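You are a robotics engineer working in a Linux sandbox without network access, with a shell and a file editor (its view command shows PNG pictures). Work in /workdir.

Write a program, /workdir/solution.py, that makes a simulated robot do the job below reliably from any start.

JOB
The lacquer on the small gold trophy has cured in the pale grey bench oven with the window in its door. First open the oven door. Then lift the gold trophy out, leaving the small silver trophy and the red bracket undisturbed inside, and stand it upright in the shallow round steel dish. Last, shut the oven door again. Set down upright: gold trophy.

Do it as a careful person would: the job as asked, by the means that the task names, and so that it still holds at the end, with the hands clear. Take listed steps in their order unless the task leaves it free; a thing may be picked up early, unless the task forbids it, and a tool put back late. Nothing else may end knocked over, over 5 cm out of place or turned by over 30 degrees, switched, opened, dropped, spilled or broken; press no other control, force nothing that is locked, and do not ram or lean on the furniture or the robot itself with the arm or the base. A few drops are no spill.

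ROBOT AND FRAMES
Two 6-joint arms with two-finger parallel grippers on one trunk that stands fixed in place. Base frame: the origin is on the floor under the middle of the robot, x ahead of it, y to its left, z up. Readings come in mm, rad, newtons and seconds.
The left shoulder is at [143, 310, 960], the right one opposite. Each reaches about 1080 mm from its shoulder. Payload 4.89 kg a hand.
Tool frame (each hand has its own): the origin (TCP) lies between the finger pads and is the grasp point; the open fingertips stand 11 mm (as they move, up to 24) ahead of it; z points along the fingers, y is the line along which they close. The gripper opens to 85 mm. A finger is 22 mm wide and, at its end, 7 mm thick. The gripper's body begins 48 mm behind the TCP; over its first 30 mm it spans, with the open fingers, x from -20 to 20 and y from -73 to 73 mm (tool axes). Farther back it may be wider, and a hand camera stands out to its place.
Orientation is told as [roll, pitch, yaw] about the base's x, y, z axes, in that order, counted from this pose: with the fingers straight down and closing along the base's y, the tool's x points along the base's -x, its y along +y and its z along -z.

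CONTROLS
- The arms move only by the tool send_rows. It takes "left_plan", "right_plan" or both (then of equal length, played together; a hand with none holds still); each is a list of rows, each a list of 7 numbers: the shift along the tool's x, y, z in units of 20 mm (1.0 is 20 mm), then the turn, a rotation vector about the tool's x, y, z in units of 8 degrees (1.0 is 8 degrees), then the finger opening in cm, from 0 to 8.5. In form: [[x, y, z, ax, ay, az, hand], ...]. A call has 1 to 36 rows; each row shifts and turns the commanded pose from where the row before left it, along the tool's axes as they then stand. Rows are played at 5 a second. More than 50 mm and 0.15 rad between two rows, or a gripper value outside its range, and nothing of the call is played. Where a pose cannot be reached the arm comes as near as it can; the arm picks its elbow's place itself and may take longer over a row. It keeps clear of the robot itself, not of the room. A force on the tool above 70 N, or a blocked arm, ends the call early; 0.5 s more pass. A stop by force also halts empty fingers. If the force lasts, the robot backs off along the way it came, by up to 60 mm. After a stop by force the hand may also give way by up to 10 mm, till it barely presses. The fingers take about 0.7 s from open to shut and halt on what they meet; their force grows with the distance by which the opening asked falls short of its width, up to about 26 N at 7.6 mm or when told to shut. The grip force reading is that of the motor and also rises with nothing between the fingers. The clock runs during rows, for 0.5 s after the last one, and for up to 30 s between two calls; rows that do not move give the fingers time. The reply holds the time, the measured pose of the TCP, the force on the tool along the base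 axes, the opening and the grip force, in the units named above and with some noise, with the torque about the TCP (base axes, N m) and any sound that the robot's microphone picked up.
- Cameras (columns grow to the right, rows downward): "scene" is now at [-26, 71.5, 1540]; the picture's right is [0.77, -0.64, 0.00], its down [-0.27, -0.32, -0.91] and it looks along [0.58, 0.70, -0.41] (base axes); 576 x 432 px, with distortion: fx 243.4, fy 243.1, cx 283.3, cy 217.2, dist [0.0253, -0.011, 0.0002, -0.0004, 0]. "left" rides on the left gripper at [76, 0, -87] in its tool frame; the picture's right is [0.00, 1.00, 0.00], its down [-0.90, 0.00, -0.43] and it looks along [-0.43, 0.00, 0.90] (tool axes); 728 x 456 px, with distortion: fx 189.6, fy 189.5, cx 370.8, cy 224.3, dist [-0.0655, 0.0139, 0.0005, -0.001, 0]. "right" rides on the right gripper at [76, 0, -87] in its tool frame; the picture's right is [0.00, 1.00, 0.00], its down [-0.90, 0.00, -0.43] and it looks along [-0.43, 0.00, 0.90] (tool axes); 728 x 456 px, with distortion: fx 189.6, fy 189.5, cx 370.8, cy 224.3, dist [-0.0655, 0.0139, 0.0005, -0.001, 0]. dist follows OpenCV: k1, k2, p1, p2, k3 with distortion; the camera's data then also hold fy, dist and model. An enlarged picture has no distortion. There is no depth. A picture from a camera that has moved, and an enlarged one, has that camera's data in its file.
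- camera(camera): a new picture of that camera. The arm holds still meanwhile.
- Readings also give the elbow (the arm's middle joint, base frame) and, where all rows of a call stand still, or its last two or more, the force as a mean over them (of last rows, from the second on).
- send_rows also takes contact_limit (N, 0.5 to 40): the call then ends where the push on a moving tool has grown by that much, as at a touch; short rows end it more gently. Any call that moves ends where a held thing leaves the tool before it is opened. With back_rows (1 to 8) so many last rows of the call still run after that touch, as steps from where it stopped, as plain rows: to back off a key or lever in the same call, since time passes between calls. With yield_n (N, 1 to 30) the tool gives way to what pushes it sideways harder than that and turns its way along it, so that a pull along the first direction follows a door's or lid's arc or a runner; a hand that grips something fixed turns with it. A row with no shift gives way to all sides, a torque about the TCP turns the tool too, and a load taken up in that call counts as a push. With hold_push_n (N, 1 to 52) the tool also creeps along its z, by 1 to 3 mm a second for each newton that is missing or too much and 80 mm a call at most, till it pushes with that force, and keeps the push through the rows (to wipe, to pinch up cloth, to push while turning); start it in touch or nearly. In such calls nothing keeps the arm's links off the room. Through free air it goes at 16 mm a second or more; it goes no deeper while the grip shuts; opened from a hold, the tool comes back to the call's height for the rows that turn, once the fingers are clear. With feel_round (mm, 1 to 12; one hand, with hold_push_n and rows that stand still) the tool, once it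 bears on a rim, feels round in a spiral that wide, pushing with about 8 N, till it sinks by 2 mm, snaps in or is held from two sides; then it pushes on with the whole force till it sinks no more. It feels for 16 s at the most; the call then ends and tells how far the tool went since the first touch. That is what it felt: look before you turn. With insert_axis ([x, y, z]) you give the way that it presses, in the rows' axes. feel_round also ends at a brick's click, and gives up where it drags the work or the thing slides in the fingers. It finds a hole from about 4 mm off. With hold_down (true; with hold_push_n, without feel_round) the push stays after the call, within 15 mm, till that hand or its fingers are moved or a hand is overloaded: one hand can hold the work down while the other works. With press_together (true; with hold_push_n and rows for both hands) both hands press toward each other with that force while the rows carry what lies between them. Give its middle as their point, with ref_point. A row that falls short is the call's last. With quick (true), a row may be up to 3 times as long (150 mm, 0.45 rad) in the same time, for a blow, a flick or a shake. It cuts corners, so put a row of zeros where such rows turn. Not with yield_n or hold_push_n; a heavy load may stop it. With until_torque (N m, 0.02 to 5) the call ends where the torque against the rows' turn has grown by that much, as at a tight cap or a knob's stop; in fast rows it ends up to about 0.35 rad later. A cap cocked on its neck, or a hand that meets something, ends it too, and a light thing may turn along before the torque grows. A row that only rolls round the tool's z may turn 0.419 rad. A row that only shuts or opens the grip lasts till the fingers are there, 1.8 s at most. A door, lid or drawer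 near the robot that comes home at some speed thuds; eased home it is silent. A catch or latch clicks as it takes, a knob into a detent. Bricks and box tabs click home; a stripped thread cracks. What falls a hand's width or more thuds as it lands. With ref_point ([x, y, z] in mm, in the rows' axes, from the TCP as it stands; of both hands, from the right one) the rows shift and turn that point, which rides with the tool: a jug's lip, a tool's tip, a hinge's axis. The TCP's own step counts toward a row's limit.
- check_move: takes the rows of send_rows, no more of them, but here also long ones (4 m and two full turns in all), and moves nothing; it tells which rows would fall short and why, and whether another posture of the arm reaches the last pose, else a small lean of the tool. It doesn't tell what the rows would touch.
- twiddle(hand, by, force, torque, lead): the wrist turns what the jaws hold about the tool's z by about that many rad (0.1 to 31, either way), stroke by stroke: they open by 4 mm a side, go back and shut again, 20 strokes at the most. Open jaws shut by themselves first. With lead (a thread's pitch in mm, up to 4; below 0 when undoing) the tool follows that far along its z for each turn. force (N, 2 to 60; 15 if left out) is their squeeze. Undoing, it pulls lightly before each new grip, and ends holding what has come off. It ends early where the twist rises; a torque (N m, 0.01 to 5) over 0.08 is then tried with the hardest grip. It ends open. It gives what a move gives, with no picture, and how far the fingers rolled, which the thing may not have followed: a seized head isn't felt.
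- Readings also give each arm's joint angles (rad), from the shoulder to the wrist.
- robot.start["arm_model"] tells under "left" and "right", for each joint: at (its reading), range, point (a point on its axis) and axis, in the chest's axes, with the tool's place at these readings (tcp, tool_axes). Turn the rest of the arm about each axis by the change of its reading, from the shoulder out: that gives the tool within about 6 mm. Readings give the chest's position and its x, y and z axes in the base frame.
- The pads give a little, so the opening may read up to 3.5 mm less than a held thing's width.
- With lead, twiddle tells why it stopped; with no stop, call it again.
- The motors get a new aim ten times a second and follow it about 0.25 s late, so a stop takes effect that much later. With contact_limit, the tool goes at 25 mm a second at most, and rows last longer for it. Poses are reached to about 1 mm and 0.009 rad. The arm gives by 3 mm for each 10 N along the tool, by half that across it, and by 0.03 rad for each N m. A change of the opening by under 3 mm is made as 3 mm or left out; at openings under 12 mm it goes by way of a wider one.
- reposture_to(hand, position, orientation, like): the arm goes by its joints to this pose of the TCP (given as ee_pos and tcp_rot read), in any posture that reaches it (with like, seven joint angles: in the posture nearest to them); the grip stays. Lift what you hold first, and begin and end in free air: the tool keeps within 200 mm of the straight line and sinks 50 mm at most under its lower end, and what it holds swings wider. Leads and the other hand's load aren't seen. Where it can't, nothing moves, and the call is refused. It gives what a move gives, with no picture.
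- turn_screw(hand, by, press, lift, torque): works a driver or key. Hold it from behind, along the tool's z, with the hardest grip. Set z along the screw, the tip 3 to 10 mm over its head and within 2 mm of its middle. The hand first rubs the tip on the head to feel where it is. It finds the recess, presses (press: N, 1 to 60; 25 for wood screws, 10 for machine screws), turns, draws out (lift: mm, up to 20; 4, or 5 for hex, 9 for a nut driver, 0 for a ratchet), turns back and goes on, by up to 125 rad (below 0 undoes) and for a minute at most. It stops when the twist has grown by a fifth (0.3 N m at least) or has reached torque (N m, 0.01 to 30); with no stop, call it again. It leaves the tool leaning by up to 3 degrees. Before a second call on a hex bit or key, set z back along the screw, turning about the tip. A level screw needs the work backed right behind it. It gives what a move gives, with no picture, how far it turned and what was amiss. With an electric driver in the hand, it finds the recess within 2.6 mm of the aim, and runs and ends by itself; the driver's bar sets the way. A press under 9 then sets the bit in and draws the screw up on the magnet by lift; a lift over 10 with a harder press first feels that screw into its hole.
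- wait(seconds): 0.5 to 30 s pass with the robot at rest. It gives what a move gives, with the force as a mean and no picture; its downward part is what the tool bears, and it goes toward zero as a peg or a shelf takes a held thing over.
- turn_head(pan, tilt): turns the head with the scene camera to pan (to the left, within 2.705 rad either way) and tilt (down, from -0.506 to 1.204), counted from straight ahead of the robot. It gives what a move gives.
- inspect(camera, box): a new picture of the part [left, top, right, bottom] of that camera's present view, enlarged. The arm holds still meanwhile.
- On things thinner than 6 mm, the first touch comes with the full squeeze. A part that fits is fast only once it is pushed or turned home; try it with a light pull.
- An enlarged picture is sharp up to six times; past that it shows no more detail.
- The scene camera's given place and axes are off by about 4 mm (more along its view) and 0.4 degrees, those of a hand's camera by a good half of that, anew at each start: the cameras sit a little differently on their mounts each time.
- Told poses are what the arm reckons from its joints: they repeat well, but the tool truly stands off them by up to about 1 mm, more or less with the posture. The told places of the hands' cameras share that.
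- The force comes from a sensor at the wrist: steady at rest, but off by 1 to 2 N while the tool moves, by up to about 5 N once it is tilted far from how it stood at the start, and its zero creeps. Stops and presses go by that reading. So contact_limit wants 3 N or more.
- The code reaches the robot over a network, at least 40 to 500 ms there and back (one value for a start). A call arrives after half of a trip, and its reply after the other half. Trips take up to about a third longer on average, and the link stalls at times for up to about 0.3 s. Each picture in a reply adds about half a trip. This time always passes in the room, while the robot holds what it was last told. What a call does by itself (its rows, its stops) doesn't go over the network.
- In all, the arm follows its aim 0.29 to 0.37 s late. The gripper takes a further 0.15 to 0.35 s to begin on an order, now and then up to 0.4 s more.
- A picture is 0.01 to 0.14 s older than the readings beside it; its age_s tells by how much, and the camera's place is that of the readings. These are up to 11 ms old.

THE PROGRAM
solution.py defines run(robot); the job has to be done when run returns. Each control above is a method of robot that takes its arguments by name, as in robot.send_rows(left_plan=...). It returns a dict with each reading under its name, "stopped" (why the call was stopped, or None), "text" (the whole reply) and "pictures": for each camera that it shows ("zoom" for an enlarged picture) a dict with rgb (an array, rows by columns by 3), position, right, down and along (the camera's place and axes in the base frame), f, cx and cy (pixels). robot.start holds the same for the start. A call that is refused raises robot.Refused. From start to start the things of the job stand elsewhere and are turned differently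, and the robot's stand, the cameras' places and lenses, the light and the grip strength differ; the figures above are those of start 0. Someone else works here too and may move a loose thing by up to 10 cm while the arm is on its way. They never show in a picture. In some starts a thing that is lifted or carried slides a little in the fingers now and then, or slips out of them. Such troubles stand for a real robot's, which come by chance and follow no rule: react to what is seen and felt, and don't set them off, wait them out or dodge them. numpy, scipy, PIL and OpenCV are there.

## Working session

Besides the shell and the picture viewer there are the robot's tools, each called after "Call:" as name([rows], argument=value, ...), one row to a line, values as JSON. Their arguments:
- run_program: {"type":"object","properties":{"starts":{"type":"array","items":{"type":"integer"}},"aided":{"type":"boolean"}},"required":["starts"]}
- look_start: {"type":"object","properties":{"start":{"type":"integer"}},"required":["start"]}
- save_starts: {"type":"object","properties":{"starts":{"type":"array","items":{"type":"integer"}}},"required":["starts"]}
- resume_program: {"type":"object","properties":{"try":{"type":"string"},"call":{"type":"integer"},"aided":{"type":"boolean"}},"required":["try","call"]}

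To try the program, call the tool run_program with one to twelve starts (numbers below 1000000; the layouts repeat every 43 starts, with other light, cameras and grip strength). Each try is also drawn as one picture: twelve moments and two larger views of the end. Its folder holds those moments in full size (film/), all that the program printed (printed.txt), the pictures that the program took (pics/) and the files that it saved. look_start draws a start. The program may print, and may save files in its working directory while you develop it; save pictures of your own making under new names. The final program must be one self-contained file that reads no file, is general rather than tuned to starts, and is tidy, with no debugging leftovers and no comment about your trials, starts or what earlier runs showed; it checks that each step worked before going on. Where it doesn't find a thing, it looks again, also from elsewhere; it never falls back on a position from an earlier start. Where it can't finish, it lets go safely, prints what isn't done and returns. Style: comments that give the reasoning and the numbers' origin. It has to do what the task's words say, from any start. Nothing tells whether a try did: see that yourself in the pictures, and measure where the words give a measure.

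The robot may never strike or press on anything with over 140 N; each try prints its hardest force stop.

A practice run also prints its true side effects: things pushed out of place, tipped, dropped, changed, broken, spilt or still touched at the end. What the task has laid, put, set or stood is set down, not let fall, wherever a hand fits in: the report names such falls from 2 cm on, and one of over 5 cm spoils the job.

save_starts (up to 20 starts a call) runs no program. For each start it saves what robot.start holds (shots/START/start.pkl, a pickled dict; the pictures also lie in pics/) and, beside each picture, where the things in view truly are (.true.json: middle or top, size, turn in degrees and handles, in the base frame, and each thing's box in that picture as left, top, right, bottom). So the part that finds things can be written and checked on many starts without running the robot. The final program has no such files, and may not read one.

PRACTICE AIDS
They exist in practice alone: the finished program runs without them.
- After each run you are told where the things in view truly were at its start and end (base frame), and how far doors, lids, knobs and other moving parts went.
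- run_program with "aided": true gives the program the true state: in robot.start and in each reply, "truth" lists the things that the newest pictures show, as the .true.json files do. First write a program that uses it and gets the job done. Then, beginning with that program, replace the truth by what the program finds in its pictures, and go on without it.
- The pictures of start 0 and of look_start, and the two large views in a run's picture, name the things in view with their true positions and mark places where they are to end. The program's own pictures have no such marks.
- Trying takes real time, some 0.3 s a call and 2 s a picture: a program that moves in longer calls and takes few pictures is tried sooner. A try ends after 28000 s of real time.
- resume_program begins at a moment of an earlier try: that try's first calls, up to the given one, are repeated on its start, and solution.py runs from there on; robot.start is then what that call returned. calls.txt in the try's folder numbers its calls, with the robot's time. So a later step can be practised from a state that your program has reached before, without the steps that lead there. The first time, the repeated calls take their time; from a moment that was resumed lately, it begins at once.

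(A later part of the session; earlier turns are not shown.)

```bash
cd /workdir; cat dev/src/4_sight.py
```

```text
# ---------------------------------------------------------------------------
# Pictures.  A thing is found by laying its known shape over the pictures and
# asking where its edges and colours fit.  Only differences between the
# logarithms of colours are used, so light and colour cast matter little.
# ---------------------------------------------------------------------------

CAMERA_PLACE = np.array([76.0, 0.0, -87.0])  # of a hand's camera, in the tool's frame


class Camera:
    """A camera as it is told: its place, its axes (right, down, along) and its lens."""

    def __init__(self, picture):
        self.position = np.array(picture["position"], float)
        self.axes = np.c_[picture["right"], picture["down"], picture["along"]]
        self.focal = np.array([picture["f"], picture.get("fy", picture["f"])])
        self.centre = np.array([picture["cx"], picture["cy"]])
        self.size = np.array(picture["rgb"].shape[1::-1])
        self.bend = picture.get("dist", (0, 0))[:2]

    def pixels(self, points):
        local = (points - self.position) @ self.axes
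        flat = np.clip(local[:, :2] / np.maximum(local[:, 2:], 1), -2.2, 2.2)
        square = np.minimum((flat ** 2).sum(1, keepdims=True), 4)
        return self.centre + self.focal * flat * (1 + self.bend[0] * square + self.bend[1] * square ** 2)

    def box_round(self, points):
        """The part of the picture that shows these points, as [left, top, right, bottom]."""
        pixels = self.pixels(points)
        low, high = np.clip([pixels.min(0), pixels.max(0)], 0, self.size)
        span = self.size * np.clip(((high - low) / self.size).max(), 1 / 6, 1)  # sharp up to six times
        corner = np.clip((low + high - span) / 2, 0, self.size - span)
        return [int(value) for value in (*corner, *(corner + span))]


class View:
    """An enlarged picture, asked about points of the oven's frame.

    mount: how far the camera truly sits off its told place (shift, then turn, in
    its own axes).  It and the room are shared, and get better as pictures come in.
    """
    CELL = 6  # pixels to a cell of the map of what is hidden

    def __init__(self, name, picture, mount, room):
        self.name, self.told, self.mount, self.room = name, Camera(picture), mount, room
        self.door = room.door
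        self.rgb = cv2.GaussianBlur(picture["rgb"].astype(np.float32), (0, 0), 0.8)
        cells = np.dstack(np.meshgrid(*(np.arange(self.CELL / 2, n + self.CELL, self.CELL) for n in self.told.size)))
        self.rays = unit(np.dstack([(cells - self.told.centre) / self.told.focal, np.ones(cells.shape[:2])]))
        self.free = np.full(cells.shape[:2], np.inf)  # how far one can see along each ray

    @property
    def eye(self):
        return self.room.to_oven(self.told.position + self.told.axes @ self.mount[:3])

    @property
    def axes(self):
        return turn_z(-self.room.yaw) @ self.told.axes @ Rotation.from_rotvec(self.mount[3:]).as_matrix()

    def behind(self, screens):
        """The same view with these balls in the way."""
        view = copy.copy(self)
        view.free = self.free.copy()
        for centre, radius in zip((screens[:, :3] - self.eye) @ self.axes, screens[:, 3]):
            if np.linalg.norm(centre) > radius + 18:  # the nearer ones are the camera's own housing
                along = self.rays @ centre
                hit = (along > 0) & (centre @ centre - along ** 2 < radius ** 2)
                view.free[hit] = np.minimum(view.free[hit], along[hit])
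        return view

    def mind_oven(self):
        """Let the oven and its door hide what is well behind them, though not their own edges."""
        for frame, boxes in ((np.eye(3), CASE_BOXES), (turn_z(-self.door), DOOR_BOXES)):
            eye, rays = self.eye @ frame, self.rays @ self.axes.T @ frame + 1e-9
            for box in boxes:
                near, far = np.sort((np.array(box)[:, None, None] - eye) / rays, axis=0)
                enter, leave = near.max(-1), far.min(-1)
                self.free = np.where((0 < enter) & (enter < leave), np.minimum(self.free, enter + 35), self.free)

    def sample(self, points):
        """The colours at these points, and whether the points can be seen."""
        x, y, z = np.float32(self.axes.T) @ np.float32(points - self.eye).reshape(-1, 3).T
        (fx, fy), (cx, cy), (width, height) = np.float32([self.told.focal, self.told.centre, self.told.size])
        u = np.clip(cx + fx * x / np.maximum(z, 1e-3), 0, width - 1)
        v = np.clip(cy + fy * y / np.maximum(z, 1e-3), 0, height - 1)
        seen = (u > 1) & (u < width - 2) & (v > 1) & (v < height - 2)
        seen &= x * x + y * y + z * z < self.free[v.astype(int) // self.CELL, u.astype(int) // self.CELL] ** 2
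        maps = (np.resize(part, (len(part) // 1024 + 1, 1024)) for part in (u, v))  # remap wants short rows
        colours = cv2.remap(self.rgb, *maps, cv2.INTER_LINEAR).reshape(-1, 3)[:len(u)]
        return colours.reshape(points.shape), seen.reshape(points.shape[:-1])

    def tones(self, points):
        """As sample, in logarithms; the 15 keeps the grain of dark parts from counting."""
        colours, seen = self.sample(points)
        return np.log(colours + 15), seen


def lightness(tones):
    return tones @ np.float32([0.33, 0.34, 0.33])


def yellowness(tones):
    return tones @ np.float32([0.5, 0.5, -1])


def redness(tones):
    return tones @ np.float32([1, -1, 0])


def difference(a, b):
    """How unlike two tones are; a very strong edge counts little more than a plain one."""
    distance = np.sqrt((a - b) ** 2 @ np.float32([0.33, 0.34, 0.33]))
    return distance / (0.75 + 1.5 * distance)


def grid(*axes):
    return np.stack(np.meshgrid(*axes, indexing="ij"), -1).reshape(-1, len(axes)).astype(float)


def search(merit, axes, tries=4):
    """The best few places on a grid, well apart, each bettered within its cell."""
    values = grid(*axes)
    merits = np.concatenate([merit(part) for part in np.array_split(values, len(values) // 1000 + 1)])
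    steps = np.array([np.ptp(axis[:2]) for axis in axes])
    found = []
    for _ in range(tries):
        best = values[merits.argmax()]
        found.append(evolve(merit, best - steps, best + steps, 100, 3))
        merits[(np.abs(values - best) <= 2.5 * steps).all(1)] = -np.inf
    return [values for values, _ in sorted(found, key=lambda pair: -pair[1])]


def placed(points, places):
    """A shape's points for each of many places [x, y, z, turn about z]."""
    x, y, z, angle = places.T[..., None]
    c, s = np.cos(angle), np.sin(angle)
    return np.stack([x + c * points[:, 0] - s * points[:, 1], y + s * points[:, 0] + c * points[:, 1],
                     z + points[:, 2]], -1)


# -- the oven and the cameras' mounts ----------------------------------------

def rectangle(left, right, bottom, top, x, deeper, inset):
    corners = np.array([(x, left, bottom), (x, left, top), (x, right, top), (x, right, bottom)])
    return [(a + inset * unit(b - a), b - inset * unit(b - a), deeper) for a, b in zip(corners, np.roll(corners, -1, 0))]


# Straight edges between pale and dark, measured in pictures to about 0.5 mm: from,
# to (the dark is on the right), and how much deeper in x the edge lies when seen
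# from its dark side, which shows the window's reveal, for one.
PANEL_EDGES = rectangle(-386, -483.2, 266, 302.8, 27.3, -2, 4) + [((27.5, -385, 17.7), (27.5, -500, 17.7), 0)]
DOOR_EDGES = rectangle(-55, -303.2, 72.5, 275.9, 0, 22.8, 18) + [((-1.4, -10, 19.5), (-1.4, -350, 19.5), 0)]
MOUTH_EDGES = [((28, -30.8, 110), (28, -30.8, 290), 2), ((25.7, -40, 301), (25.7, -320, 301), 0),
               ((28.4, -329.3, 290), (28.4, -329.3, 110), 2.3), ((49.7, -60, 91.3), (49.7, -300, 91.3), 0)]
# The same for one wide open finger and the palm, in the tool's frame; the other side is its mirror.
FINGER_EDGES = [((12, 43.4, 5), (12, 43.4, -23), 0), ((-10, 42.3, -15), (-10, 42.3, 5), 0),
                ((-7, 42.4, 10.5), (9, 42.4, 10.5), 0), ((12, 43.4, -27.1), (12, 46.9, -27.1), 0),
                ((12, 6, -49.5), (12, 13, -49.5), 0), ((12, 52, -4), (12, 52, -21), 0)]
FINGER_EDGES += [(np.multiply(b, (1, -1, 1)), np.multiply(a, (1, -1, 1)), 0) for a, b, _ in FINGER_EDGES]
BUTTONS = np.array([(15.0, -410, 60), (15, -460, 60)])  # green, red

# How far off the cameras are said to be, split over the axes.
MOUNT_ERRORS = {"scene": (2.3, 2.3, 5, 0.004, 0.004, 0.004),
                "left": (1.4, 1.4, 3.3, 0.0025, 0.0025, 0.0025), "right": (1.4, 1.4, 3.3, 0.0025, 0.0025, 0.0025)}


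def edge_points(edges, eye, spacing=12):
    """Points along straight edges, each with the direction across the line of sight toward the dark."""
    points, normals = [], []
    for start, end, deeper in edges:
        along = np.subtract(end, start)
        line = np.linspace(start, end, int(np.linalg.norm(along) / spacing) + 2)
        line[:, 0] += deeper * (np.cross(along, (-1, 0, 0)) @ (eye - start) > 0)
        points.append(line)
        normals.append(unit(np.cross(along, eye - line)))
    return np.vstack(points), np.vstack(normals)


def spot_oven(view):
    """The rough place [x, y, z, yaw] of the shut oven in the frame of the view's room, or None."""
    points, normals = (part[::3] for part in edge_points(PANEL_EDGES + DOOR_EDGES, np.array([-800, -250, 600])))

    def merit(places, gap=14):
        (paint, seen), (dark, seen_too), (buttons, lit) = (
            view.tones(placed(part, places)) for part in (points - gap * normals, points + gap * normals, BUTTONS))
        seen &= seen_too
        white = (paint * seen[..., None]).sum(1, keepdims=True) / (seen.sum(1)[:, None, None] + 1e-6)
        steps = np.clip(lightness(paint - dark), -0.3, 0.7) - 0.5 * np.abs(paint - white).max(-1)
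        signals = np.clip(redness(buttons - white) * (-1, 1), -0.2, 0.6)
        return (steps * seen).mean(1) + 0.4 * (signals * lit).mean(1)

    # Anywhere at bench height within the arms' reach, turned more or less toward the robot.
    rough = search(merit, [np.arange(200, 1200, 20), np.arange(-1000, 1300, 20), [BENCH_TOP], np.arange(-1.3, 1.4, 0.2)])
    scope = np.array([50, 50, 0, 0.2])
    place, worth = max((evolve(lambda places: merit(places, 6), near - scope, near + scope) for near in rough[:2]),
                       key=lambda pair: pair[1])
    return place if worth > 0.33 else None  # the oven in full view is worth 0.85, clutter up to 0.25


def edge_offsets(view, points, normals, reach):
    """How far along its normal each edge from pale to dark is found, and how sure that is (0 to 1)."""
    steps = np.linspace(-reach, reach, 33)
    colours, seen = view.sample(points[:, None] + steps[:, None] * normals[:, None])
    grey = colours.mean(-1)
    drops = (grey[:, :-4] - grey[:, 4:]) / (grey.mean(1, keepdims=True) + 10) * (1 - 0.5 * (steps[2:-2] / reach) ** 2)
    best = 1 + drops[:, 1:-1].argmax(1)
    a, b, c = (drops[np.arange(len(points)), best + k] for k in (-1, 0, 1))
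    between = np.clip(0.5 * (a - c) / np.minimum(a - 2 * b + c, -1e-9), -1, 1)  # the top of a parabola
    clear = seen.all(1) & (b >= np.maximum(np.maximum(a, c), 0.08))
    return steps[best + 2] + between * (steps[1] - steps[0]), clear * np.minimum(b / 0.3, 1), seen.all(1)


def fit_oven(room, mounts, views, finger_views, reaches):
    """Better the oven's place and the cameras' mounts together, from the edges in all these views.

    finger_views: views of a hand's own open fingers, each with the tool's position
    and axes.  Returns the share of the oven's edges in view that fit in the end.
    """
    spread = np.r_[1000, 1000, 0.7, 1, np.concatenate([MOUNT_ERRORS[name] for name in mounts])]
    for reach in reaches:
        sights = []  # view, points, normals, whether they move with the oven
        for view, position, axes in finger_views:
            position, axes = room.to_oven(position), turn_z(-room.yaw) @ axes
            points, normals = edge_points(FINGER_EDGES, (view.eye - position) @ axes, 4)
            sights.append((view, position + points @ axes.T, normals @ axes.T, False))
        sights += [(view, *edge_points(PANEL_EDGES + (MOUTH_EDGES if view.door else DOOR_EDGES), view.eye), True)
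                   for view in views]
        rows, offsets, weights, counted = [], [], [], []
        for view, points, normals, on_oven in sights:
            offset, sure, seen = edge_offsets(view, points, normals, reach if on_oven else reach / 2)
            by_oven = np.c_[normals, np.cross(points, normals)[:, 2]] * on_oven
            by_mount = -np.c_[normals @ view.axes, np.cross(points - view.eye, normals) @ view.axes]
            rows.append(np.hstack([by_oven] + [by_mount * (name == view.name) for name in mounts]))
            offsets.append(offset)
            weights.append(sure / (2.0 if on_oven else 0.6) ** 2)  # the oven's edges share the arm's own error
            counted.append(seen & on_oven)
        rows, offsets, weights, counted = map(np.concatenate, (rows, offsets, weights, counted))
        now = np.r_[0, 0, room.origin[2] - BENCH_TOP, 0, np.concatenate(list(mounts.values()))]
        change = np.zeros(len(now))
        for _ in range(5):  # least squares, with less and less trust in what does not fit
            trust = weights / (1 + ((offsets - rows @ change) / (reach / 4)) ** 2)
            change = np.linalg.solve(rows.T @ (trust[:, None] * rows) + np.diag(spread ** -2.0),
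                                     rows.T @ (trust * offsets) - now / spread ** 2)
        room.origin, room.yaw = room.to_base(change[:3]), room.yaw + change[3]
        for mount, part in zip(mounts.values(), change[4:].reshape(-1, 6)):
            mount += part
    fits = (np.abs(offsets - rows @ change) < 1.5) & (weights > 0)
    return (fits & counted).sum() / max(counted.sum(), 1)


# -- the loose things ----------------------------------------------------------

def rim_outline(centres, axes, radius, angles, eye):
    """Points of circles, at angles from their far side, with outward directions across the line of sight."""
    away = (centres - eye)[:, None]
    sideways = unit(np.cross(axes[:, None], away))
    far = np.cross(sideways, axes[:, None])
    c, s = np.cos(angles)[:, None], np.sin(angles)[:, None]
    outward = c * far + s * sideways
    normals = unit(np.cross(c * sideways - s * far, away + radius * outward))
    return centres[:, None] + radius * outward, normals * np.sign(dot(normals, outward))[..., None]


def trophy_profile():
    """Radius, height and the outward normal's two parts, along a trophy's foot, stem, knob and cup."""
    corners = np.array([(13.4, 18), (4.8, 26), (3.7, 42), (8.3, 48), (3.4, 56), (14.8, 67), (21.3, 85), (23.2, 104)])
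    return np.array([(*(a + (b - a) * (k + 0.5) / count), *(unit(b - a)[::-1] * (1, -1)))
                     for a, b, count in zip(corners, corners[1:], (2, 3, 1, 1, 2, 3, 3)) for k in range(count)]).T


PROFILE = trophy_profile()
CUP = 75.0  # about where the trophy's outline has its middle
SHELF_AREA = ((55, 335), (-310, -45))


def trophy_outline(feet, axes, eye):
    """The outline of trophies as seen from eye: points, outward directions, and which points count."""
    radius, height, outward, upward = PROFILE
    toward = eye - feet
    rise = dot(toward, axes)[:, None]
    across = toward - rise * axes
    distance = np.linalg.norm(across, axis=1, keepdims=True)
    near, sideways = (across / distance)[:, None], np.cross(axes, across / distance)[:, None]
    # The line of sight grazes a cone where its normal is square to it.
    cosine = (outward * radius - upward * (rise - height)) / (outward * distance)
    grazed = np.abs(cosine) < 0.85
    cosine = np.clip(cosine, -1, 1)[..., None]
    points, normals = [], []
    for side in (1, -1):
        radial = cosine * near + side * np.sqrt(1 - cosine ** 2) * sideways
        points.append(feet[:, None] + height[:, None] * axes[:, None] + radius[:, None] * radial)
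        normals.append(outward[:, None] * radial + upward[:, None] * axes[:, None])
    above = np.where(rise > TROPHY_HEIGHT, 1, -1)  # from below, the rim's near side is the outline
    rim, out = rim_outline(feet + TROPHY_HEIGHT * axes, axes * above, RIM_RADIUS, np.linspace(-0.9, 0.9, 4), eye)
    top = (feet + TROPHY_HEIGHT * axes)[:, None]
    rim, out = top + (rim - top) * above[..., None], out * above[..., None]
    return np.hstack(points + [rim]), np.hstack(normals + [out]), np.c_[grazed, grazed, np.ones(rim.shape[:2], bool)]


def edge_fit(view, points, normals, gap):
    """For each point: how much more the picture changes across the outline than beside it.

    Also the tones just inside and outside, and whether the point is in view.
    """
    (inside, seen), (outside, seen_too), (beyond, _) = (view.tones(points + k * gap * normals) for k in (-1, 1, 3))
    return difference(inside, outside) - 0.7 * difference(outside, beyond), inside, outside, seen & seen_too


def trophy_fit(views, feet, axes, gap, golden=True):
    """How well trophies fit, summed over the views, and how many whole views of them that makes."""
    fit = shown = 0
    axes = np.broadcast_to(axes, feet.shape)
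    for view in views:
        points, normals, counted = trophy_outline(feet, axes, view.eye)
        worth, inside, outside, seen = edge_fit(view, points, normals, gap)
        if golden:
            worth = worth + 0.6 * np.clip(yellowness(inside - outside), -0.3, 0.5)
        fit, shown = fit + (worth * seen * counted).mean(1), shown + (seen * counted).mean(1)
    return fit, shown


def fit_trophy(views, trophy, shift, lean, golden=True):
    """Move a trophy by up to shift along each axis, and lean it, till it fits best.

    Returns it with how plainly it is seen: 0.3 to 0.5 for the gold one, about 0.2
    for the silver one, and near 0 where there is none or too little of it shows.
    """
    def moved(changes):
        axes = unit(trophy.axis + changes[..., 3:])
        return trophy.foot + changes[..., :3] + CUP * (trophy.axis - axes), axes

    def merit(changes, gap):  # what the pictures leave open stays as it was
        return trophy_fit(views, *moved(changes), gap, golden)[0] - 0.004 * ((changes / (scope + 1e-6)) ** 2).sum(1)

    scope = np.r_[np.broadcast_to(shift, 3), [lean] * 3]
    rough, _ = evolve(lambda changes: merit(changes, 3.5), -scope, scope, 500, 9)
    near = np.minimum(scope, [4, 4, 4, 0.08, 0.08, 0.08])
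    best, _ = evolve(lambda changes: merit(changes, 1.3), rough - near, rough + near, 200, 8)
    fit, shown = trophy_fit(views, *moved(best[None]), 1.3, golden)
    return Trophy(*moved(best)), fit[0] / max(shown[0], 0.7)


def trophy_screens(trophy):
    """What a trophy hides, as balls."""
    return np.array([(*(trophy.foot + height * trophy.axis), radius)
                     for height, radius in ((92, 27), (75, 23), (50, 13), (33, 10), (12, 24))])


def golden_look(views, feet, axes):
    """How much the colours speak for the gold trophy: a cup yellower than what is round it, and a white block."""
    heights, offsets = np.array([(72, 11), (84, 15), (96, 17), (84, 42), (9, 7), (9, 36)]).T[..., None]
    worth = 0
    for view in views:
        sideways = unit(np.cross(axes, view.eye - feet))[:, None]
        for side in (1, -1):
            tones, seen = view.tones(feet[:, None] + heights * axes[:, None] + side * offsets * sideways)
            yellow, white = yellowness(tones), lightness(tones) - yellowness(tones)
            cup = np.clip(yellow[:, :3] - np.maximum(yellow[:, 3:4], 0.45), 0, 0.4) * seen[:, :3]  # wood has 0.5
            block = np.clip(white[:, 4] - white[:, 5], 0, 0.6) * seen[:, 4]
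            worth = worth + (cup.mean(1) + 0.25 * block) / 2
    return worth


def spot_trophy(views, room, area, level, golden=True, lying=False):
    """The best fit of a trophy that stands or lies at this level within an area, as from fit_trophy.

    It is not sought where the room has something else.
    """
    def laid(places):  # places give where the cup is, and the heading from the foot to it
        axes = leaning(places[:, 2], LYING_TILT * lying)
        return np.c_[places[:, :2] - CUP * axes[:, :2], np.full(len(axes), level + LYING_FOOT * lying)], axes

    def merit(places):
        feet, axes = laid(places)
        taken = room.distance(room.to_base(feet + 85 * axes)[:, None])[:, 0] < 12
        return trophy_fit(views, feet, axes, 0.6 * step, golden)[0] + golden * golden_look(views, feet, axes) - 9 * taken

    step = 8 if lying else 5
    headings = np.arange(0, 2 * np.pi, 0.25) if lying else [0]
    rough = np.array(search(merit, [np.arange(*area[0], step), np.arange(*area[1], step), headings], tries=8))
    return fit_trophy(views, Trophy(*(part[0] for part in laid(rough[:1]))), (6, 6, 3 * lying), 0.15 * lying, golden)


def box_edges(low, high, count):
    """Points on the twelve edges of a box, each with the edge's direction and the way out of the box."""
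    middle, half = np.add(low, high) / 2, np.subtract(high, low) / 2
    found = []
    for along in np.eye(3):
        for out in grid(*[[0] if k else [-1, 1] for k in along]):
            found += [(middle + half * (out + share * along), along, out) for share in np.linspace(-0.7, 0.7, count)]
    return np.array(found).transpose(1, 0, 2)


def box_outline(edges, places, eye):
    """Such edges for many places: their points, outward directions across the line of sight, and which are outline."""
    points, along, out = placed(edges[0], places), *(placed(part, places * [0, 0, 0, 1]) for part in edges[1:])
    toward = unit(eye - points)
    normals = unit(np.cross(along, toward))
    side = dot(normals, out)
    return points, normals * np.sign(side)[..., None], np.abs(side) > 1  # one face shows, the other does not


def spot_bracket(views):
    """The bracket's [x, y, turn] on the shelf, or None.  It is an angle plate, 80 by 40 mm and 45 mm tall."""
    edges = np.hstack([box_edges((-40, -20, 0), (40, 20, 5), 2), box_edges((-40, -20, 5), (-35, 20, 45), 2)])
    body = np.r_[grid([-20, 0, 30], [-10, 10], [4]), grid([-37], [-10, 10], [18, 36])]

    def pink(view, points):  # gold and wood are red too, but more yellow
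        tones, seen = view.tones(points)
        return np.clip(4 * (redness(tones) - 0.4 * yellowness(tones) - 0.1), 0, 1), seen

    def filled(places):
        return np.mean([np.multiply(*pink(view, placed(body, places))).mean(1) for view in views], axis=0)

    def outlined(places, gap):
        worth = 0.5 * filled(places)
        for view in views:
            points, normals, counted = box_outline(edges, places, view.eye)
            (inside, seen), (outside, seen_too) = (pink(view, points + k * gap * normals) for k in (-1, 1))
            worth = worth + 2 * ((inside - outside) * (seen & seen_too & counted)).mean(1) / len(views)
        return worth

    place = search(filled, [np.arange(*SHELF_AREA[0], 12), np.arange(*SHELF_AREA[1], 12), [SHELF], np.arange(0, 6.3, 0.4)])[0]
    near = [np.arange(-42, 43, 7) + place[0], np.arange(-42, 43, 7) + place[1], [SHELF], np.arange(0, 6.3, 0.25)]
    place, scope = search(lambda places: outlined(places, 4), near)[0], np.array([6, 6, 0, 0.15])
    place, worth = evolve(lambda places: outlined(places, 1.5), place - scope, place + scope, 150, 5)
    return place[[0, 1, 3]], worth


DOOR_PARTS = [((0, -55, 19), (23, -2, 330)), ((0, -358, 19), (23, -303, 330)), ((0, -303, 19), (23, -55, 72.5)),
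              ((0, -303, 276), (23, -55, 330)), ((-39, -334, 135), (-31, -326, 230))]  # stiles, rails, handle


def spot_door(views):
    """The door's angle, by the outline of its frame and its handle, and how plainly that shows."""
    edges = np.hstack([box_edges(*box, 5) for box in DOOR_PARTS])

    def merit(angles, gap):
        worth = 0
        for view in views:
            points, normals, counted = box_outline(edges, np.c_[np.zeros((len(angles), 3)), -angles], view.eye)
            fit, _, _, seen = edge_fit(view, points, normals, gap)
            worth = worth + (fit * (seen & counted)).sum(1) / counted.sum(1)
        return worth / len(views)

    angles = np.arange(-0.02, DOOR_STOP + 0.03, 0.003)
    worth = merit(angles, 2.5)
    return angles[worth.argmax()], worth.max(), worth[np.abs(angles - angles[worth.argmax()]) > 0.03].max()


def spot_dish(views, area):
    """The middle of the dish's floor within an area, or None.  Its rim parts grey steel from yellow wood."""
    def fit(places, gap):
        centres, total, shown = np.c_[places, np.full(len(places), DISH_HEIGHT - 1)], 0, 0
        for view in views:
            rim = rim_outline(centres, UP[None], DISH_RADIUS, np.arange(0, 6.2, 0.26), view.eye)
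            worth, inside, outside, seen = edge_fit(view, *rim, gap)
            total = total + ((worth + np.clip(yellowness(outside - inside), -0.2, 0.3)) * seen).mean(1)
            shown = shown + seen.mean(1)
        return total / np.maximum(shown, 0.8)

    rough = search(lambda places: fit(places, 6), [np.arange(*area[0], 8), np.arange(*area[1], 8)])
    found = [evolve(lambda places: fit(places, 2.5), near - 7, near + 7, 60, 4) for near in rough]
    place, worth = max(found, key=lambda pair: pair[1])
    return np.r_[place, DISH_FLOOR], worth, max([w for p, w in found if np.linalg.norm(p - place) > 30], default=0)
```

```bash
cd /workdir; cat dev/src/5_body.py dev/src/6_job.py
```

```text
# ---------------------------------------------------------------------------
# Driving the arms
# ---------------------------------------------------------------------------

# For (back, over): joint angles in free air, above the oven and its door, from
# which an arm sets out.  Leaning forward, the hand looks down at the bench.
HOMES = {(False, False): (0.09, -0.62, 2.02, 2.57, 1.66, 0), (False, True): (0.09, -0.3, 1.36, -0.91, -1.66, 0),
         (True, False): (-2.6, -0.6, 0.5, 1.9, -1.2, 0), (True, True): (-2.6, -0.6, 0.5, 4.3, 1.2, 0)}


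def home_joints(posture):
    return np.array(HOMES[posture.back, posture.over])


def home_pose(posture):
    return pose_of(posture, *forward(posture.hand, home_joints(posture))[:2], near=np.zeros(6))


class Arm:
    """One arm.  Rows are steps from the pose last commanded, so that is kept here."""

    def __init__(self, body, hand):
        self.body, self.hand = body, hand
        self.posture = Posture(hand, False, False)  # as it stands at the start, fingers down
        self.opening = 85.0
        self.load = None  # what the hand carries, as balls in the tool's frame
        self.position, self.axes = self.measured()
        self.adrift = True  # the commanded pose is known only as well as the arm reached it

    def reading(self, name):
        return self.body.reply[f"{self.hand}_{name}"]

    def measured(self):
        return np.array(self.reading("ee_pos"), float), axes_from_orientation(self.reading("tcp_rot"))

    def joints(self):
        return np.delete(self.reading("joint angles"), 2)  # the third of the seven never moves

    def width(self):
        return self.reading("gripper_width")

    def pose(self):
        near = [0, 0, 0, 0, 0, -SIDE[self.hand] * self.joints()[5]]
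        return pose_of(self.posture, self.position, self.axes, near)

    def follow(self, path, opening=None, **options):
        """Go through these poses, a row each where that is allowed.  False if the arm was stopped."""
        if opening is not None:
            self.opening = float(opening)
        rows, position, axes = [], self.position, self.axes
        for goal, goal_axes in zip(path[:, :3], tool_axes(self.posture, path)):
            turn = Rotation.from_matrix(axes.T @ goal_axes).as_rotvec()
            parts = 1 + int(max(np.linalg.norm(goal - position) / 45, np.linalg.norm(turn) / 0.14))
            shift = (goal - position) / parts
            for _ in range(parts):
                row = [*(shift @ axes / 20), *(np.degrees(turn) / parts / 8), self.opening / 10]
                position, axes = position + shift, axes @ Rotation.from_rotvec(turn / parts).as_matrix()
                rows.append((row, position, axes))
        for first in range(0, len(rows), 36):
            part = rows[first:first + 36]
            reply = self.body.call("send_rows", **{f"{self.hand}_plan": [row for row, _, _ in part]}, **options)
            if reply["stopped"] or "out of reach" in reply["text"]:
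                self.position, self.axes = self.measured()  # the robot goes on from where it stopped
                self.adrift = True
                return False
            _, self.position, self.axes = part[-1]
        return True

    def grip(self, opening):
        self.follow(np.tile(self.pose(), (3, 1)), opening)

    def reposture(self, joints):
        position, axes, _ = forward(self.hand, joints)
        self.body.call("reposture_to", hand=self.hand, position=position.tolist(),
                       orientation=orientation_from_axes(axes).tolist(), like=np.insert(joints, 2, 0).tolist())
        self.position, self.axes, self.adrift = position, axes, False
        if np.abs(self.joints() - joints).max() > 0.2:
            raise Trouble(f"the {self.hand} arm did not take the posture asked")

    def change_posture(self, posture):
        """From its home pose in one posture to that in another.

        The arm stands upright, swings round by the outside, away from the head,
        flips its wrist up there, and leans over again.
        """
        def upright(posture):
            front = Posture(self.hand, False, posture.over != posture.back)  # the same sense of the wrist
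            return np.r_[home_joints(posture)[0], 0.0, 0.5, home_joints(front)[3:]]

        stages = [home_joints(self.posture), upright(self.posture), upright(posture), home_joints(posture)]
        for start, goal, steps in zip(stages, stages[1:], (2, 5, 2)):  # an odd number skips the straight wrist
            for joints in np.linspace(start, goal, steps + 1)[1:]:
                self.reposture(joints)
        self.posture = posture


class Body:
    """The robot with its newest readings."""

    def __init__(self, robot):
        self.robot, self.reply = robot, robot.start
        self.arms = {hand: Arm(self, hand) for hand in SIDE}
        self.cameras = {name: Camera(picture) for name, picture in robot.start["pictures"].items()}
        self.camera_turns = {hand: arm.axes.T @ self.cameras[hand].axes for hand, arm in self.arms.items()}

    def camera(self, name):
        """A camera as it stands now."""
        camera = self.cameras[name]
        if name in self.arms:
            position, axes = self.arms[name].measured()
            camera.position, camera.axes = position + axes @ CAMERA_PLACE, axes @ self.camera_turns[name]
        return camera

    def call(self, control, **arguments):
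        try:
            reply = getattr(self.robot, control)(**arguments)
        except self.robot.Refused as refusal:
            raise Trouble(f"{control} was refused: {refusal}") from refusal
        self.reply = {**self.reply, **reply}  # a picture's reply has no readings
        return reply




# ---------------------------------------------------------------------------
# The job
# ---------------------------------------------------------------------------

WIDE_OPEN = DOOR_STOP - np.radians(1)
OVEN_FRONT = box_corners((-10, -530, -10), (30, 20, 350))
OVEN_INSIDE = box_corners((45, -335, 85), (280, -25, 215))
DISH_GROUND = box_corners((-200, -950, 0), (220, -250, 40))

# Places for a hand's camera in the oven's frame, each with a roll.  Two views
# rolled against each other show how the camera truly sits on the hand.
EYES_SHUT = [((-330, -60, 330), 1.3), ((-300, -260, 300), -1.3)]
EYES_OPEN = {"left": [((-200, -170, 240), 1.3), ((-230, -60, 290), -1.3)],
             "right": [((-200, -330, 280), 1.3), ((-230, -210, 300), -1.3)]}

# way_in: from the arm's home to the grasp.  foot: where the trophy is stood.
Plan = namedtuple("Plan", "grasp foot way_in way_out")


def load_of(room, grasp):
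    """The held trophy as balls in the tool's frame."""
    pose = grasp_poses(room, grasp, np.zeros(3))
    centres = (room.to_base(np.zeros(3)) + TROPHY_BALLS[:, :3] - pose[:3]) @ tool_axes(grasp.posture, pose)
    return np.c_[centres, TROPHY_BALLS[:, 3]]


def lookout(room, posture, eye, target, roll, opening, load=None):
    """A roomy pose that has the hand's camera near eye with target in its view, or None."""
    def poses(changes):
        eyes = room.to_base(eye + changes[:, :3])
        ahead = room.to_base(target) - eyes
        angles = np.c_[np.arctan2(ahead[:, 1], ahead[:, 0]), np.arctan2(-ahead[:, 2], np.hypot(*ahead.T[:2])),
                       np.full(len(eyes), roll)] + changes[:, 3:]
        return np.c_[eyes - tool_axes(posture, np.c_[eyes, angles]) @ CAMERA_PLACE, angles]

    def merit(changes):
        return np.minimum(room.clearance(posture, poses(changes), opening, load), 35) - 0.1 * lengths(changes)

    freedom = np.array([120, 120, 70, 0.35, 0.35, 0.6])
    pose = poses(evolve(merit, -freedom, freedom, 300, 6)[0][None])
    return pose[0] if room.clearance(posture, pose, opening, load)[0] > 15 else None


def set_down_pose(room, grasp, foot):
    """The pose with the most room in which this hold stands the trophy at foot, and that room."""
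    poses = grasp_poses(room, grasp, foot, yaw=np.arange(-1.5, 1.5, 0.03))
    rooms = replace(room, gold=None).clearance(grasp.posture, poses, max(grasp.opening, 52))
    best = np.argmax(np.minimum(rooms, 30) - 2 * np.abs(poses[:, 3] - room.yaw))
    return poses[best], rooms[best]


def resting_places(room, grasp):
    """Places on the shelf that this hold can reach and from which another grasp leads to the dish."""
    emptied = replace(room, gold=None)
    feet = np.array([(x, y, SHELF) for x in range(60, 230, 20) for y in range(-290, -60, 20)], float)
    free = emptied.distance(room.to_base(feet[:, None] + [[0, 0, 60], [0, 0, 90]])).min(1)
    ease = np.minimum(free, 60) - 0.25 * feet[:, 0]  # near the front and clear of everything
    found = []
    for foot in feet[[k for k in np.argsort(-ease) if free[k] > 36]]:
        if any(np.linalg.norm(foot - other) < 35 for _, other in found):
            continue
        room_there = set_down_pose(room, grasp, foot)[1]
        if room_there > 4:
            there = replace(room, gold=foot)
            merit = max(best_grasp(there, posture, room.dish)[1] for posture in POSTURES if not posture.back)
            found.append((merit + comfort(room_there), foot))
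            if found[-1][0] > -6 or len(found) == 8:
                break
    return [foot for merit, foot in sorted(found, key=lambda pair: -pair[0]) if merit > -14]


def grasp_options(room):
    """Ways to move the trophy, best first: a grasp and where to stand it."""
    def search(posture, target):
        found = best_grasp(room, posture, target)
        if -30 < found[1] < -4:  # near the limit it pays to search longer
            found = max([found] + [best_grasp(room, posture, target) for _ in range(3)], key=lambda pair: pair[1])
        return found

    options = [(*search(posture, room.dish), True) for posture in POSTURES if not posture.back]
    if max(merit for _, merit, _ in options) < -5:
        # Taking it twice is slower and gives more chances to go wrong, so it must gain something.
        for posture in POSTURES:
            grasp, merit = search(posture, None)
            options.append((grasp, merit - 3 - 0.7 * posture.back, False))
    for grasp, merit, direct in sorted(options, key=lambda option: -option[1]):
        pose = grasp_poses(room, grasp, room.gold)
        if room.clearance(grasp.posture, pose[None], grasp.opening)[0] > 1.5:
            for foot in [room.dish] if direct else resting_places(room, grasp)[:2]:
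                if set_down_pose(room, grasp, foot)[1] > 3:
                    yield grasp, foot


def carry_path(room, grasp, start, foot, hint=None):
    """From the trophy's place, held, to just above foot; or None."""
    load = load_of(room, grasp)

    def gaps(poses):
        return replace(room, gold=None).gaps(grasp.posture, poses, GRIP_WIDTH, load)

    def raised(pose):
        offsets, _ = evolve(lambda d: np.minimum(gaps(pose + d).min(1), 9) - 0.1 * lengths(d),
                            [-5, -5, 4, -0.02, -0.02, -0.02], [5, 5, 12, 0.02, 0.02, 0.02], 100, 4)
        return pose + offsets

    end = set_down_pose(room, grasp, foot)[0]
    above = raised(end) if foot[2] == SHELF else end + [0, 0, DISH_HEIGHT + 15, 0, 0, 0]
    path = find_path(gaps, raised(start), above, hint)
    return None if path is None else np.r_[straight(start, path[0], 3)[:-1], path]


def plan_fetch(room):
    for grasp, foot in grasp_options(room):
        posture, pose = grasp.posture, grasp_poses(room, grasp, room.gold)
        way_in = find_path(lambda poses: room.gaps(posture, poses, grasp.opening), home_pose(posture), pose)
        way_out = None if way_in is None else carry_path(room, grasp, pose, foot)
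        if way_out is not None:
            return Plan(grasp, foot, way_in, way_out)
    raise Trouble("no hand can reach the gold trophy without disturbing something")


class Job:
    def __init__(self, robot):
        self.body = Body(robot)
        self.arms = self.body.arms
        self.room = None

    # -- moving --------------------------------------------------------------

    def now(self, **changes):
        """The room with the arms as they stand."""
        return replace(self.room, parked={hand: arm.joints() for hand, arm in self.arms.items()}, **changes)

    def at_home(self, **changes):
        """The room as it will be when each arm in turn finds the other parked."""
        parked = {hand: home_joints(arm.posture._replace(back=False)) for hand, arm in self.arms.items()}
        return replace(self.room, parked=parked, **changes)

    def path(self, arm, goal, hint=None):
        room = self.now()
        path = find_path(lambda poses: room.gaps(arm.posture, poses, arm.width(), arm.load), arm.pose(), goal, hint)
        if path is None:
            raise Trouble(f"no free way for the {arm.hand} arm")
        return path

    def drive(self, arm, path):
        """Follow a path; where there is little room, stop at the first touch."""
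        narrow = self.now().clearance(arm.posture, path[1:], arm.width(), arm.load) < 7
        narrow = np.convolve(narrow, np.ones(5))[2:-2] > 0
        for part in np.split(np.arange(len(narrow)), np.flatnonzero(np.diff(narrow)) + 1):
            if not arm.follow(path[1:][part], **({"contact_limit": 9} if narrow[part[0]] else {})):
                return False
        return True

    def go(self, arm, goal, hint=None):
        for _ in range(3):
            if lengths(goal - arm.pose()) < 1 or self.drive(arm, self.path(arm, goal, hint)):
                return
            hint = None
        raise Trouble(f"the {arm.hand} arm was stopped again and again")

    def park(self, arm):
        """Bring an arm home, leaning forward, where it is out of the other's way."""
        self.go(arm, home_pose(arm.posture))
        if arm.posture.back:
            arm.change_posture(Posture(arm.hand, False, False))
        if arm.adrift:
            arm.reposture(home_joints(arm.posture))

    def take(self, posture):
        """The arm for this posture, ready in it, with the other arm parked."""
        self.park(self.arms[OTHER[posture.hand]])
        arm = self.arms[posture.hand]
        if arm.posture != posture:
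            self.go(arm, home_pose(arm.posture))
            arm.change_posture(posture)
        return arm

    def raise_arms(self):
        """From the start pose straight up and in, then tip the hands toward the bench."""
        for arm in self.arms.values():
            home = home_pose(arm.posture)
            start = np.r_[arm.position, 0, np.pi / 2, 0]
            above = np.r_[home[:3] + (-50, 0, 10), start[3:]]
            if not arm.follow(np.r_[straight(start, above, 30)[1:], straight(above, home, 30)[1:]]):
                raise Trouble(f"the {arm.hand} arm could not be raised")
            arm.reposture(home_joints(arm.posture))

    # -- looking -------------------------------------------------------------

    def look(self, camera, points, tag=""):
        box = self.body.camera(camera).box_round(self.room.to_base(points))
        return self.body.call("inspect", camera=camera, box=box)["pictures"]["zoom"]

    def move_eye(self, hand, eye, target, roll):
        """Bring a hand's camera near eye.  False if there is no room for that."""
        arm = self.take(self.arms[hand].posture._replace(back=False))
        pose = lookout(self.now(), arm.posture, np.array(eye), np.array(target), roll, arm.width(), arm.load)
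        if pose is not None:
            self.go(arm, pose)
        return pose is not None

    def study_oven(self):
        self.look("scene", OVEN_FRONT, "shut")
        hand = swings(self.at_home(), WIDE_OPEN)[0].posture.hand
        for eye, roll in EYES_SHUT:
            if self.move_eye(hand, eye, (20, -255, 170), roll):
                self.look(hand, OVEN_FRONT, "shut")

    def survey(self):
        for hand in SIDE:
            for eye, roll in EYES_OPEN[hand]:
                if self.move_eye(hand, eye, (120, -200, 160), roll):
                    self.look(hand, OVEN_FRONT, "front")
                    self.look(hand, OVEN_INSIDE, "inside")
        self.park(self.arms["right"])
        self.look("scene", OVEN_FRONT, "front")
        self.look("scene", DISH_GROUND, "ground")
        self.update()

    # -- the door ------------------------------------------------------------

    def swing_door(self, goal):
        """Take the handle, swing the door as far toward goal as one hand can, and let go."""
        options = swings(self.at_home(), goal)
        if not options:
            raise Trouble("the door's handle is out of reach")
        swing = options[0]
        arm = self.take(swing.posture)
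        arm.grip(HANDLE_OPENING)
        self.go(arm, swing.poses[0])
        arm.grip(0)
        poses = swing.poses
        for _ in range(3):
            poses[1:-1, 3] = (poses[:-2, 3] + 2 * poses[1:-1, 3] + poses[2:, 3]) / 4
        path = respace(poses, np.interp(swing.angles, [0.03, 0.15], [2.5, 20]))
        arm.follow(path[1:])
        self.room.door = swing.angles[-1]
        arm.grip(HANDLE_OPENING)
        return arm

    # -- the trophy ----------------------------------------------------------

    def reach_in(self, arm, plan):
        """Go to the grasp in stages, looking again before each.  False if something has moved."""
        path = plan.way_in
        for distance in (230, 120, 55, 0):
            path = self.path(arm, grasp_poses(self.room, plan.grasp, self.room.gold), path)
            stop = max(np.flatnonzero(np.linalg.norm(path[:, :3] - path[-1, :3], axis=1) >= distance), default=0)
            if stop and not self.drive(arm, path[:stop + 1]):
                return False
            path = path[stop:]
            if distance:
                before = self.room.gold
                self.look(arm.hand, before + box_corners((-70, -70, -10), (70, 70, 125)), "near")
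                self.update()
                if np.linalg.norm(self.room.gold - before) > 5:
                    return False
        return True

    def fetch_once(self):
        plan = plan_fetch(self.at_home())
        grasp, foot = plan.grasp, plan.foot
        arm = self.take(grasp.posture)
        arm.grip(grasp.opening)
        if not self.reach_in(arm, plan):
            self.park(arm)
            return False
        arm.grip(0)
        if not 28 < arm.width() < 50:
            arm.grip(grasp.opening)
            self.park(arm)
            return False
        self.look(arm.hand, self.room.gold + box_corners((-45, -45, -15), (45, 45, 125)), "gripped")
        way_out = carry_path(self.now(), grasp, arm.pose(), foot, plan.way_out[3:])
        arm.load, self.room.gold = load_of(self.room, grasp), None
        if not self.drive(arm, way_out):
            self.look("scene", OVEN_FRONT, "lost")
            self.look(arm.hand, OVEN_FRONT, "lost")
            raise Trouble("carry stopped")
        around = foot + box_corners((-75, -75, -10), (75, 75, 170))
        self.look(arm.hand, around, "held")
        self.look("scene", around, "held")
        direct = foot[2] < SHELF / 2
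        self.update(held=True)
        foot = self.room.dish if direct else foot
        end = set_down_pose(self.now(), grasp, foot)[0]
        near = end + [0, 0, 4, 0, 0, 0]
        if direct:
            self.go(arm, end + [0, 0, DISH_HEIGHT + 15, 0, 0, 0])
        arm.follow(straight(arm.pose(), near, 8)[1:], contact_limit=3)
        arm.follow(straight(near, end - [0, 0, 8, 0, 0, 0], 1)[1:], contact_limit=3)
        arm.grip(max(grasp.opening, 52))
        arm.load, self.room.gold = None, np.array(foot)
        path = self.path(arm, home_pose(arm.posture))
        stop = np.flatnonzero(np.linalg.norm(path[:, :3] - path[0, :3], axis=1) < 120)[-1]
        self.drive(arm, path[:stop + 1])
        self.look(arm.hand, around, "stood")
        self.go(arm, home_pose(arm.posture), path[stop:])
        self.look("scene", around, "stood")
        return direct

    def run(self):
        self.raise_arms()
        self.find_oven()
        self.study_oven()
        self.swing_door(WIDE_OPEN)
        try:
            self.survey()
            for _ in range(4):
                if self.fetch_once():
                    break
                self.update()
        except Trouble as trouble:
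            print("NOT DONE:", trouble)
        self.park(self.swing_door(0.0))
        self.look("scene", OVEN_FRONT, "end")


def run(robot):
    Job(robot).run()
```

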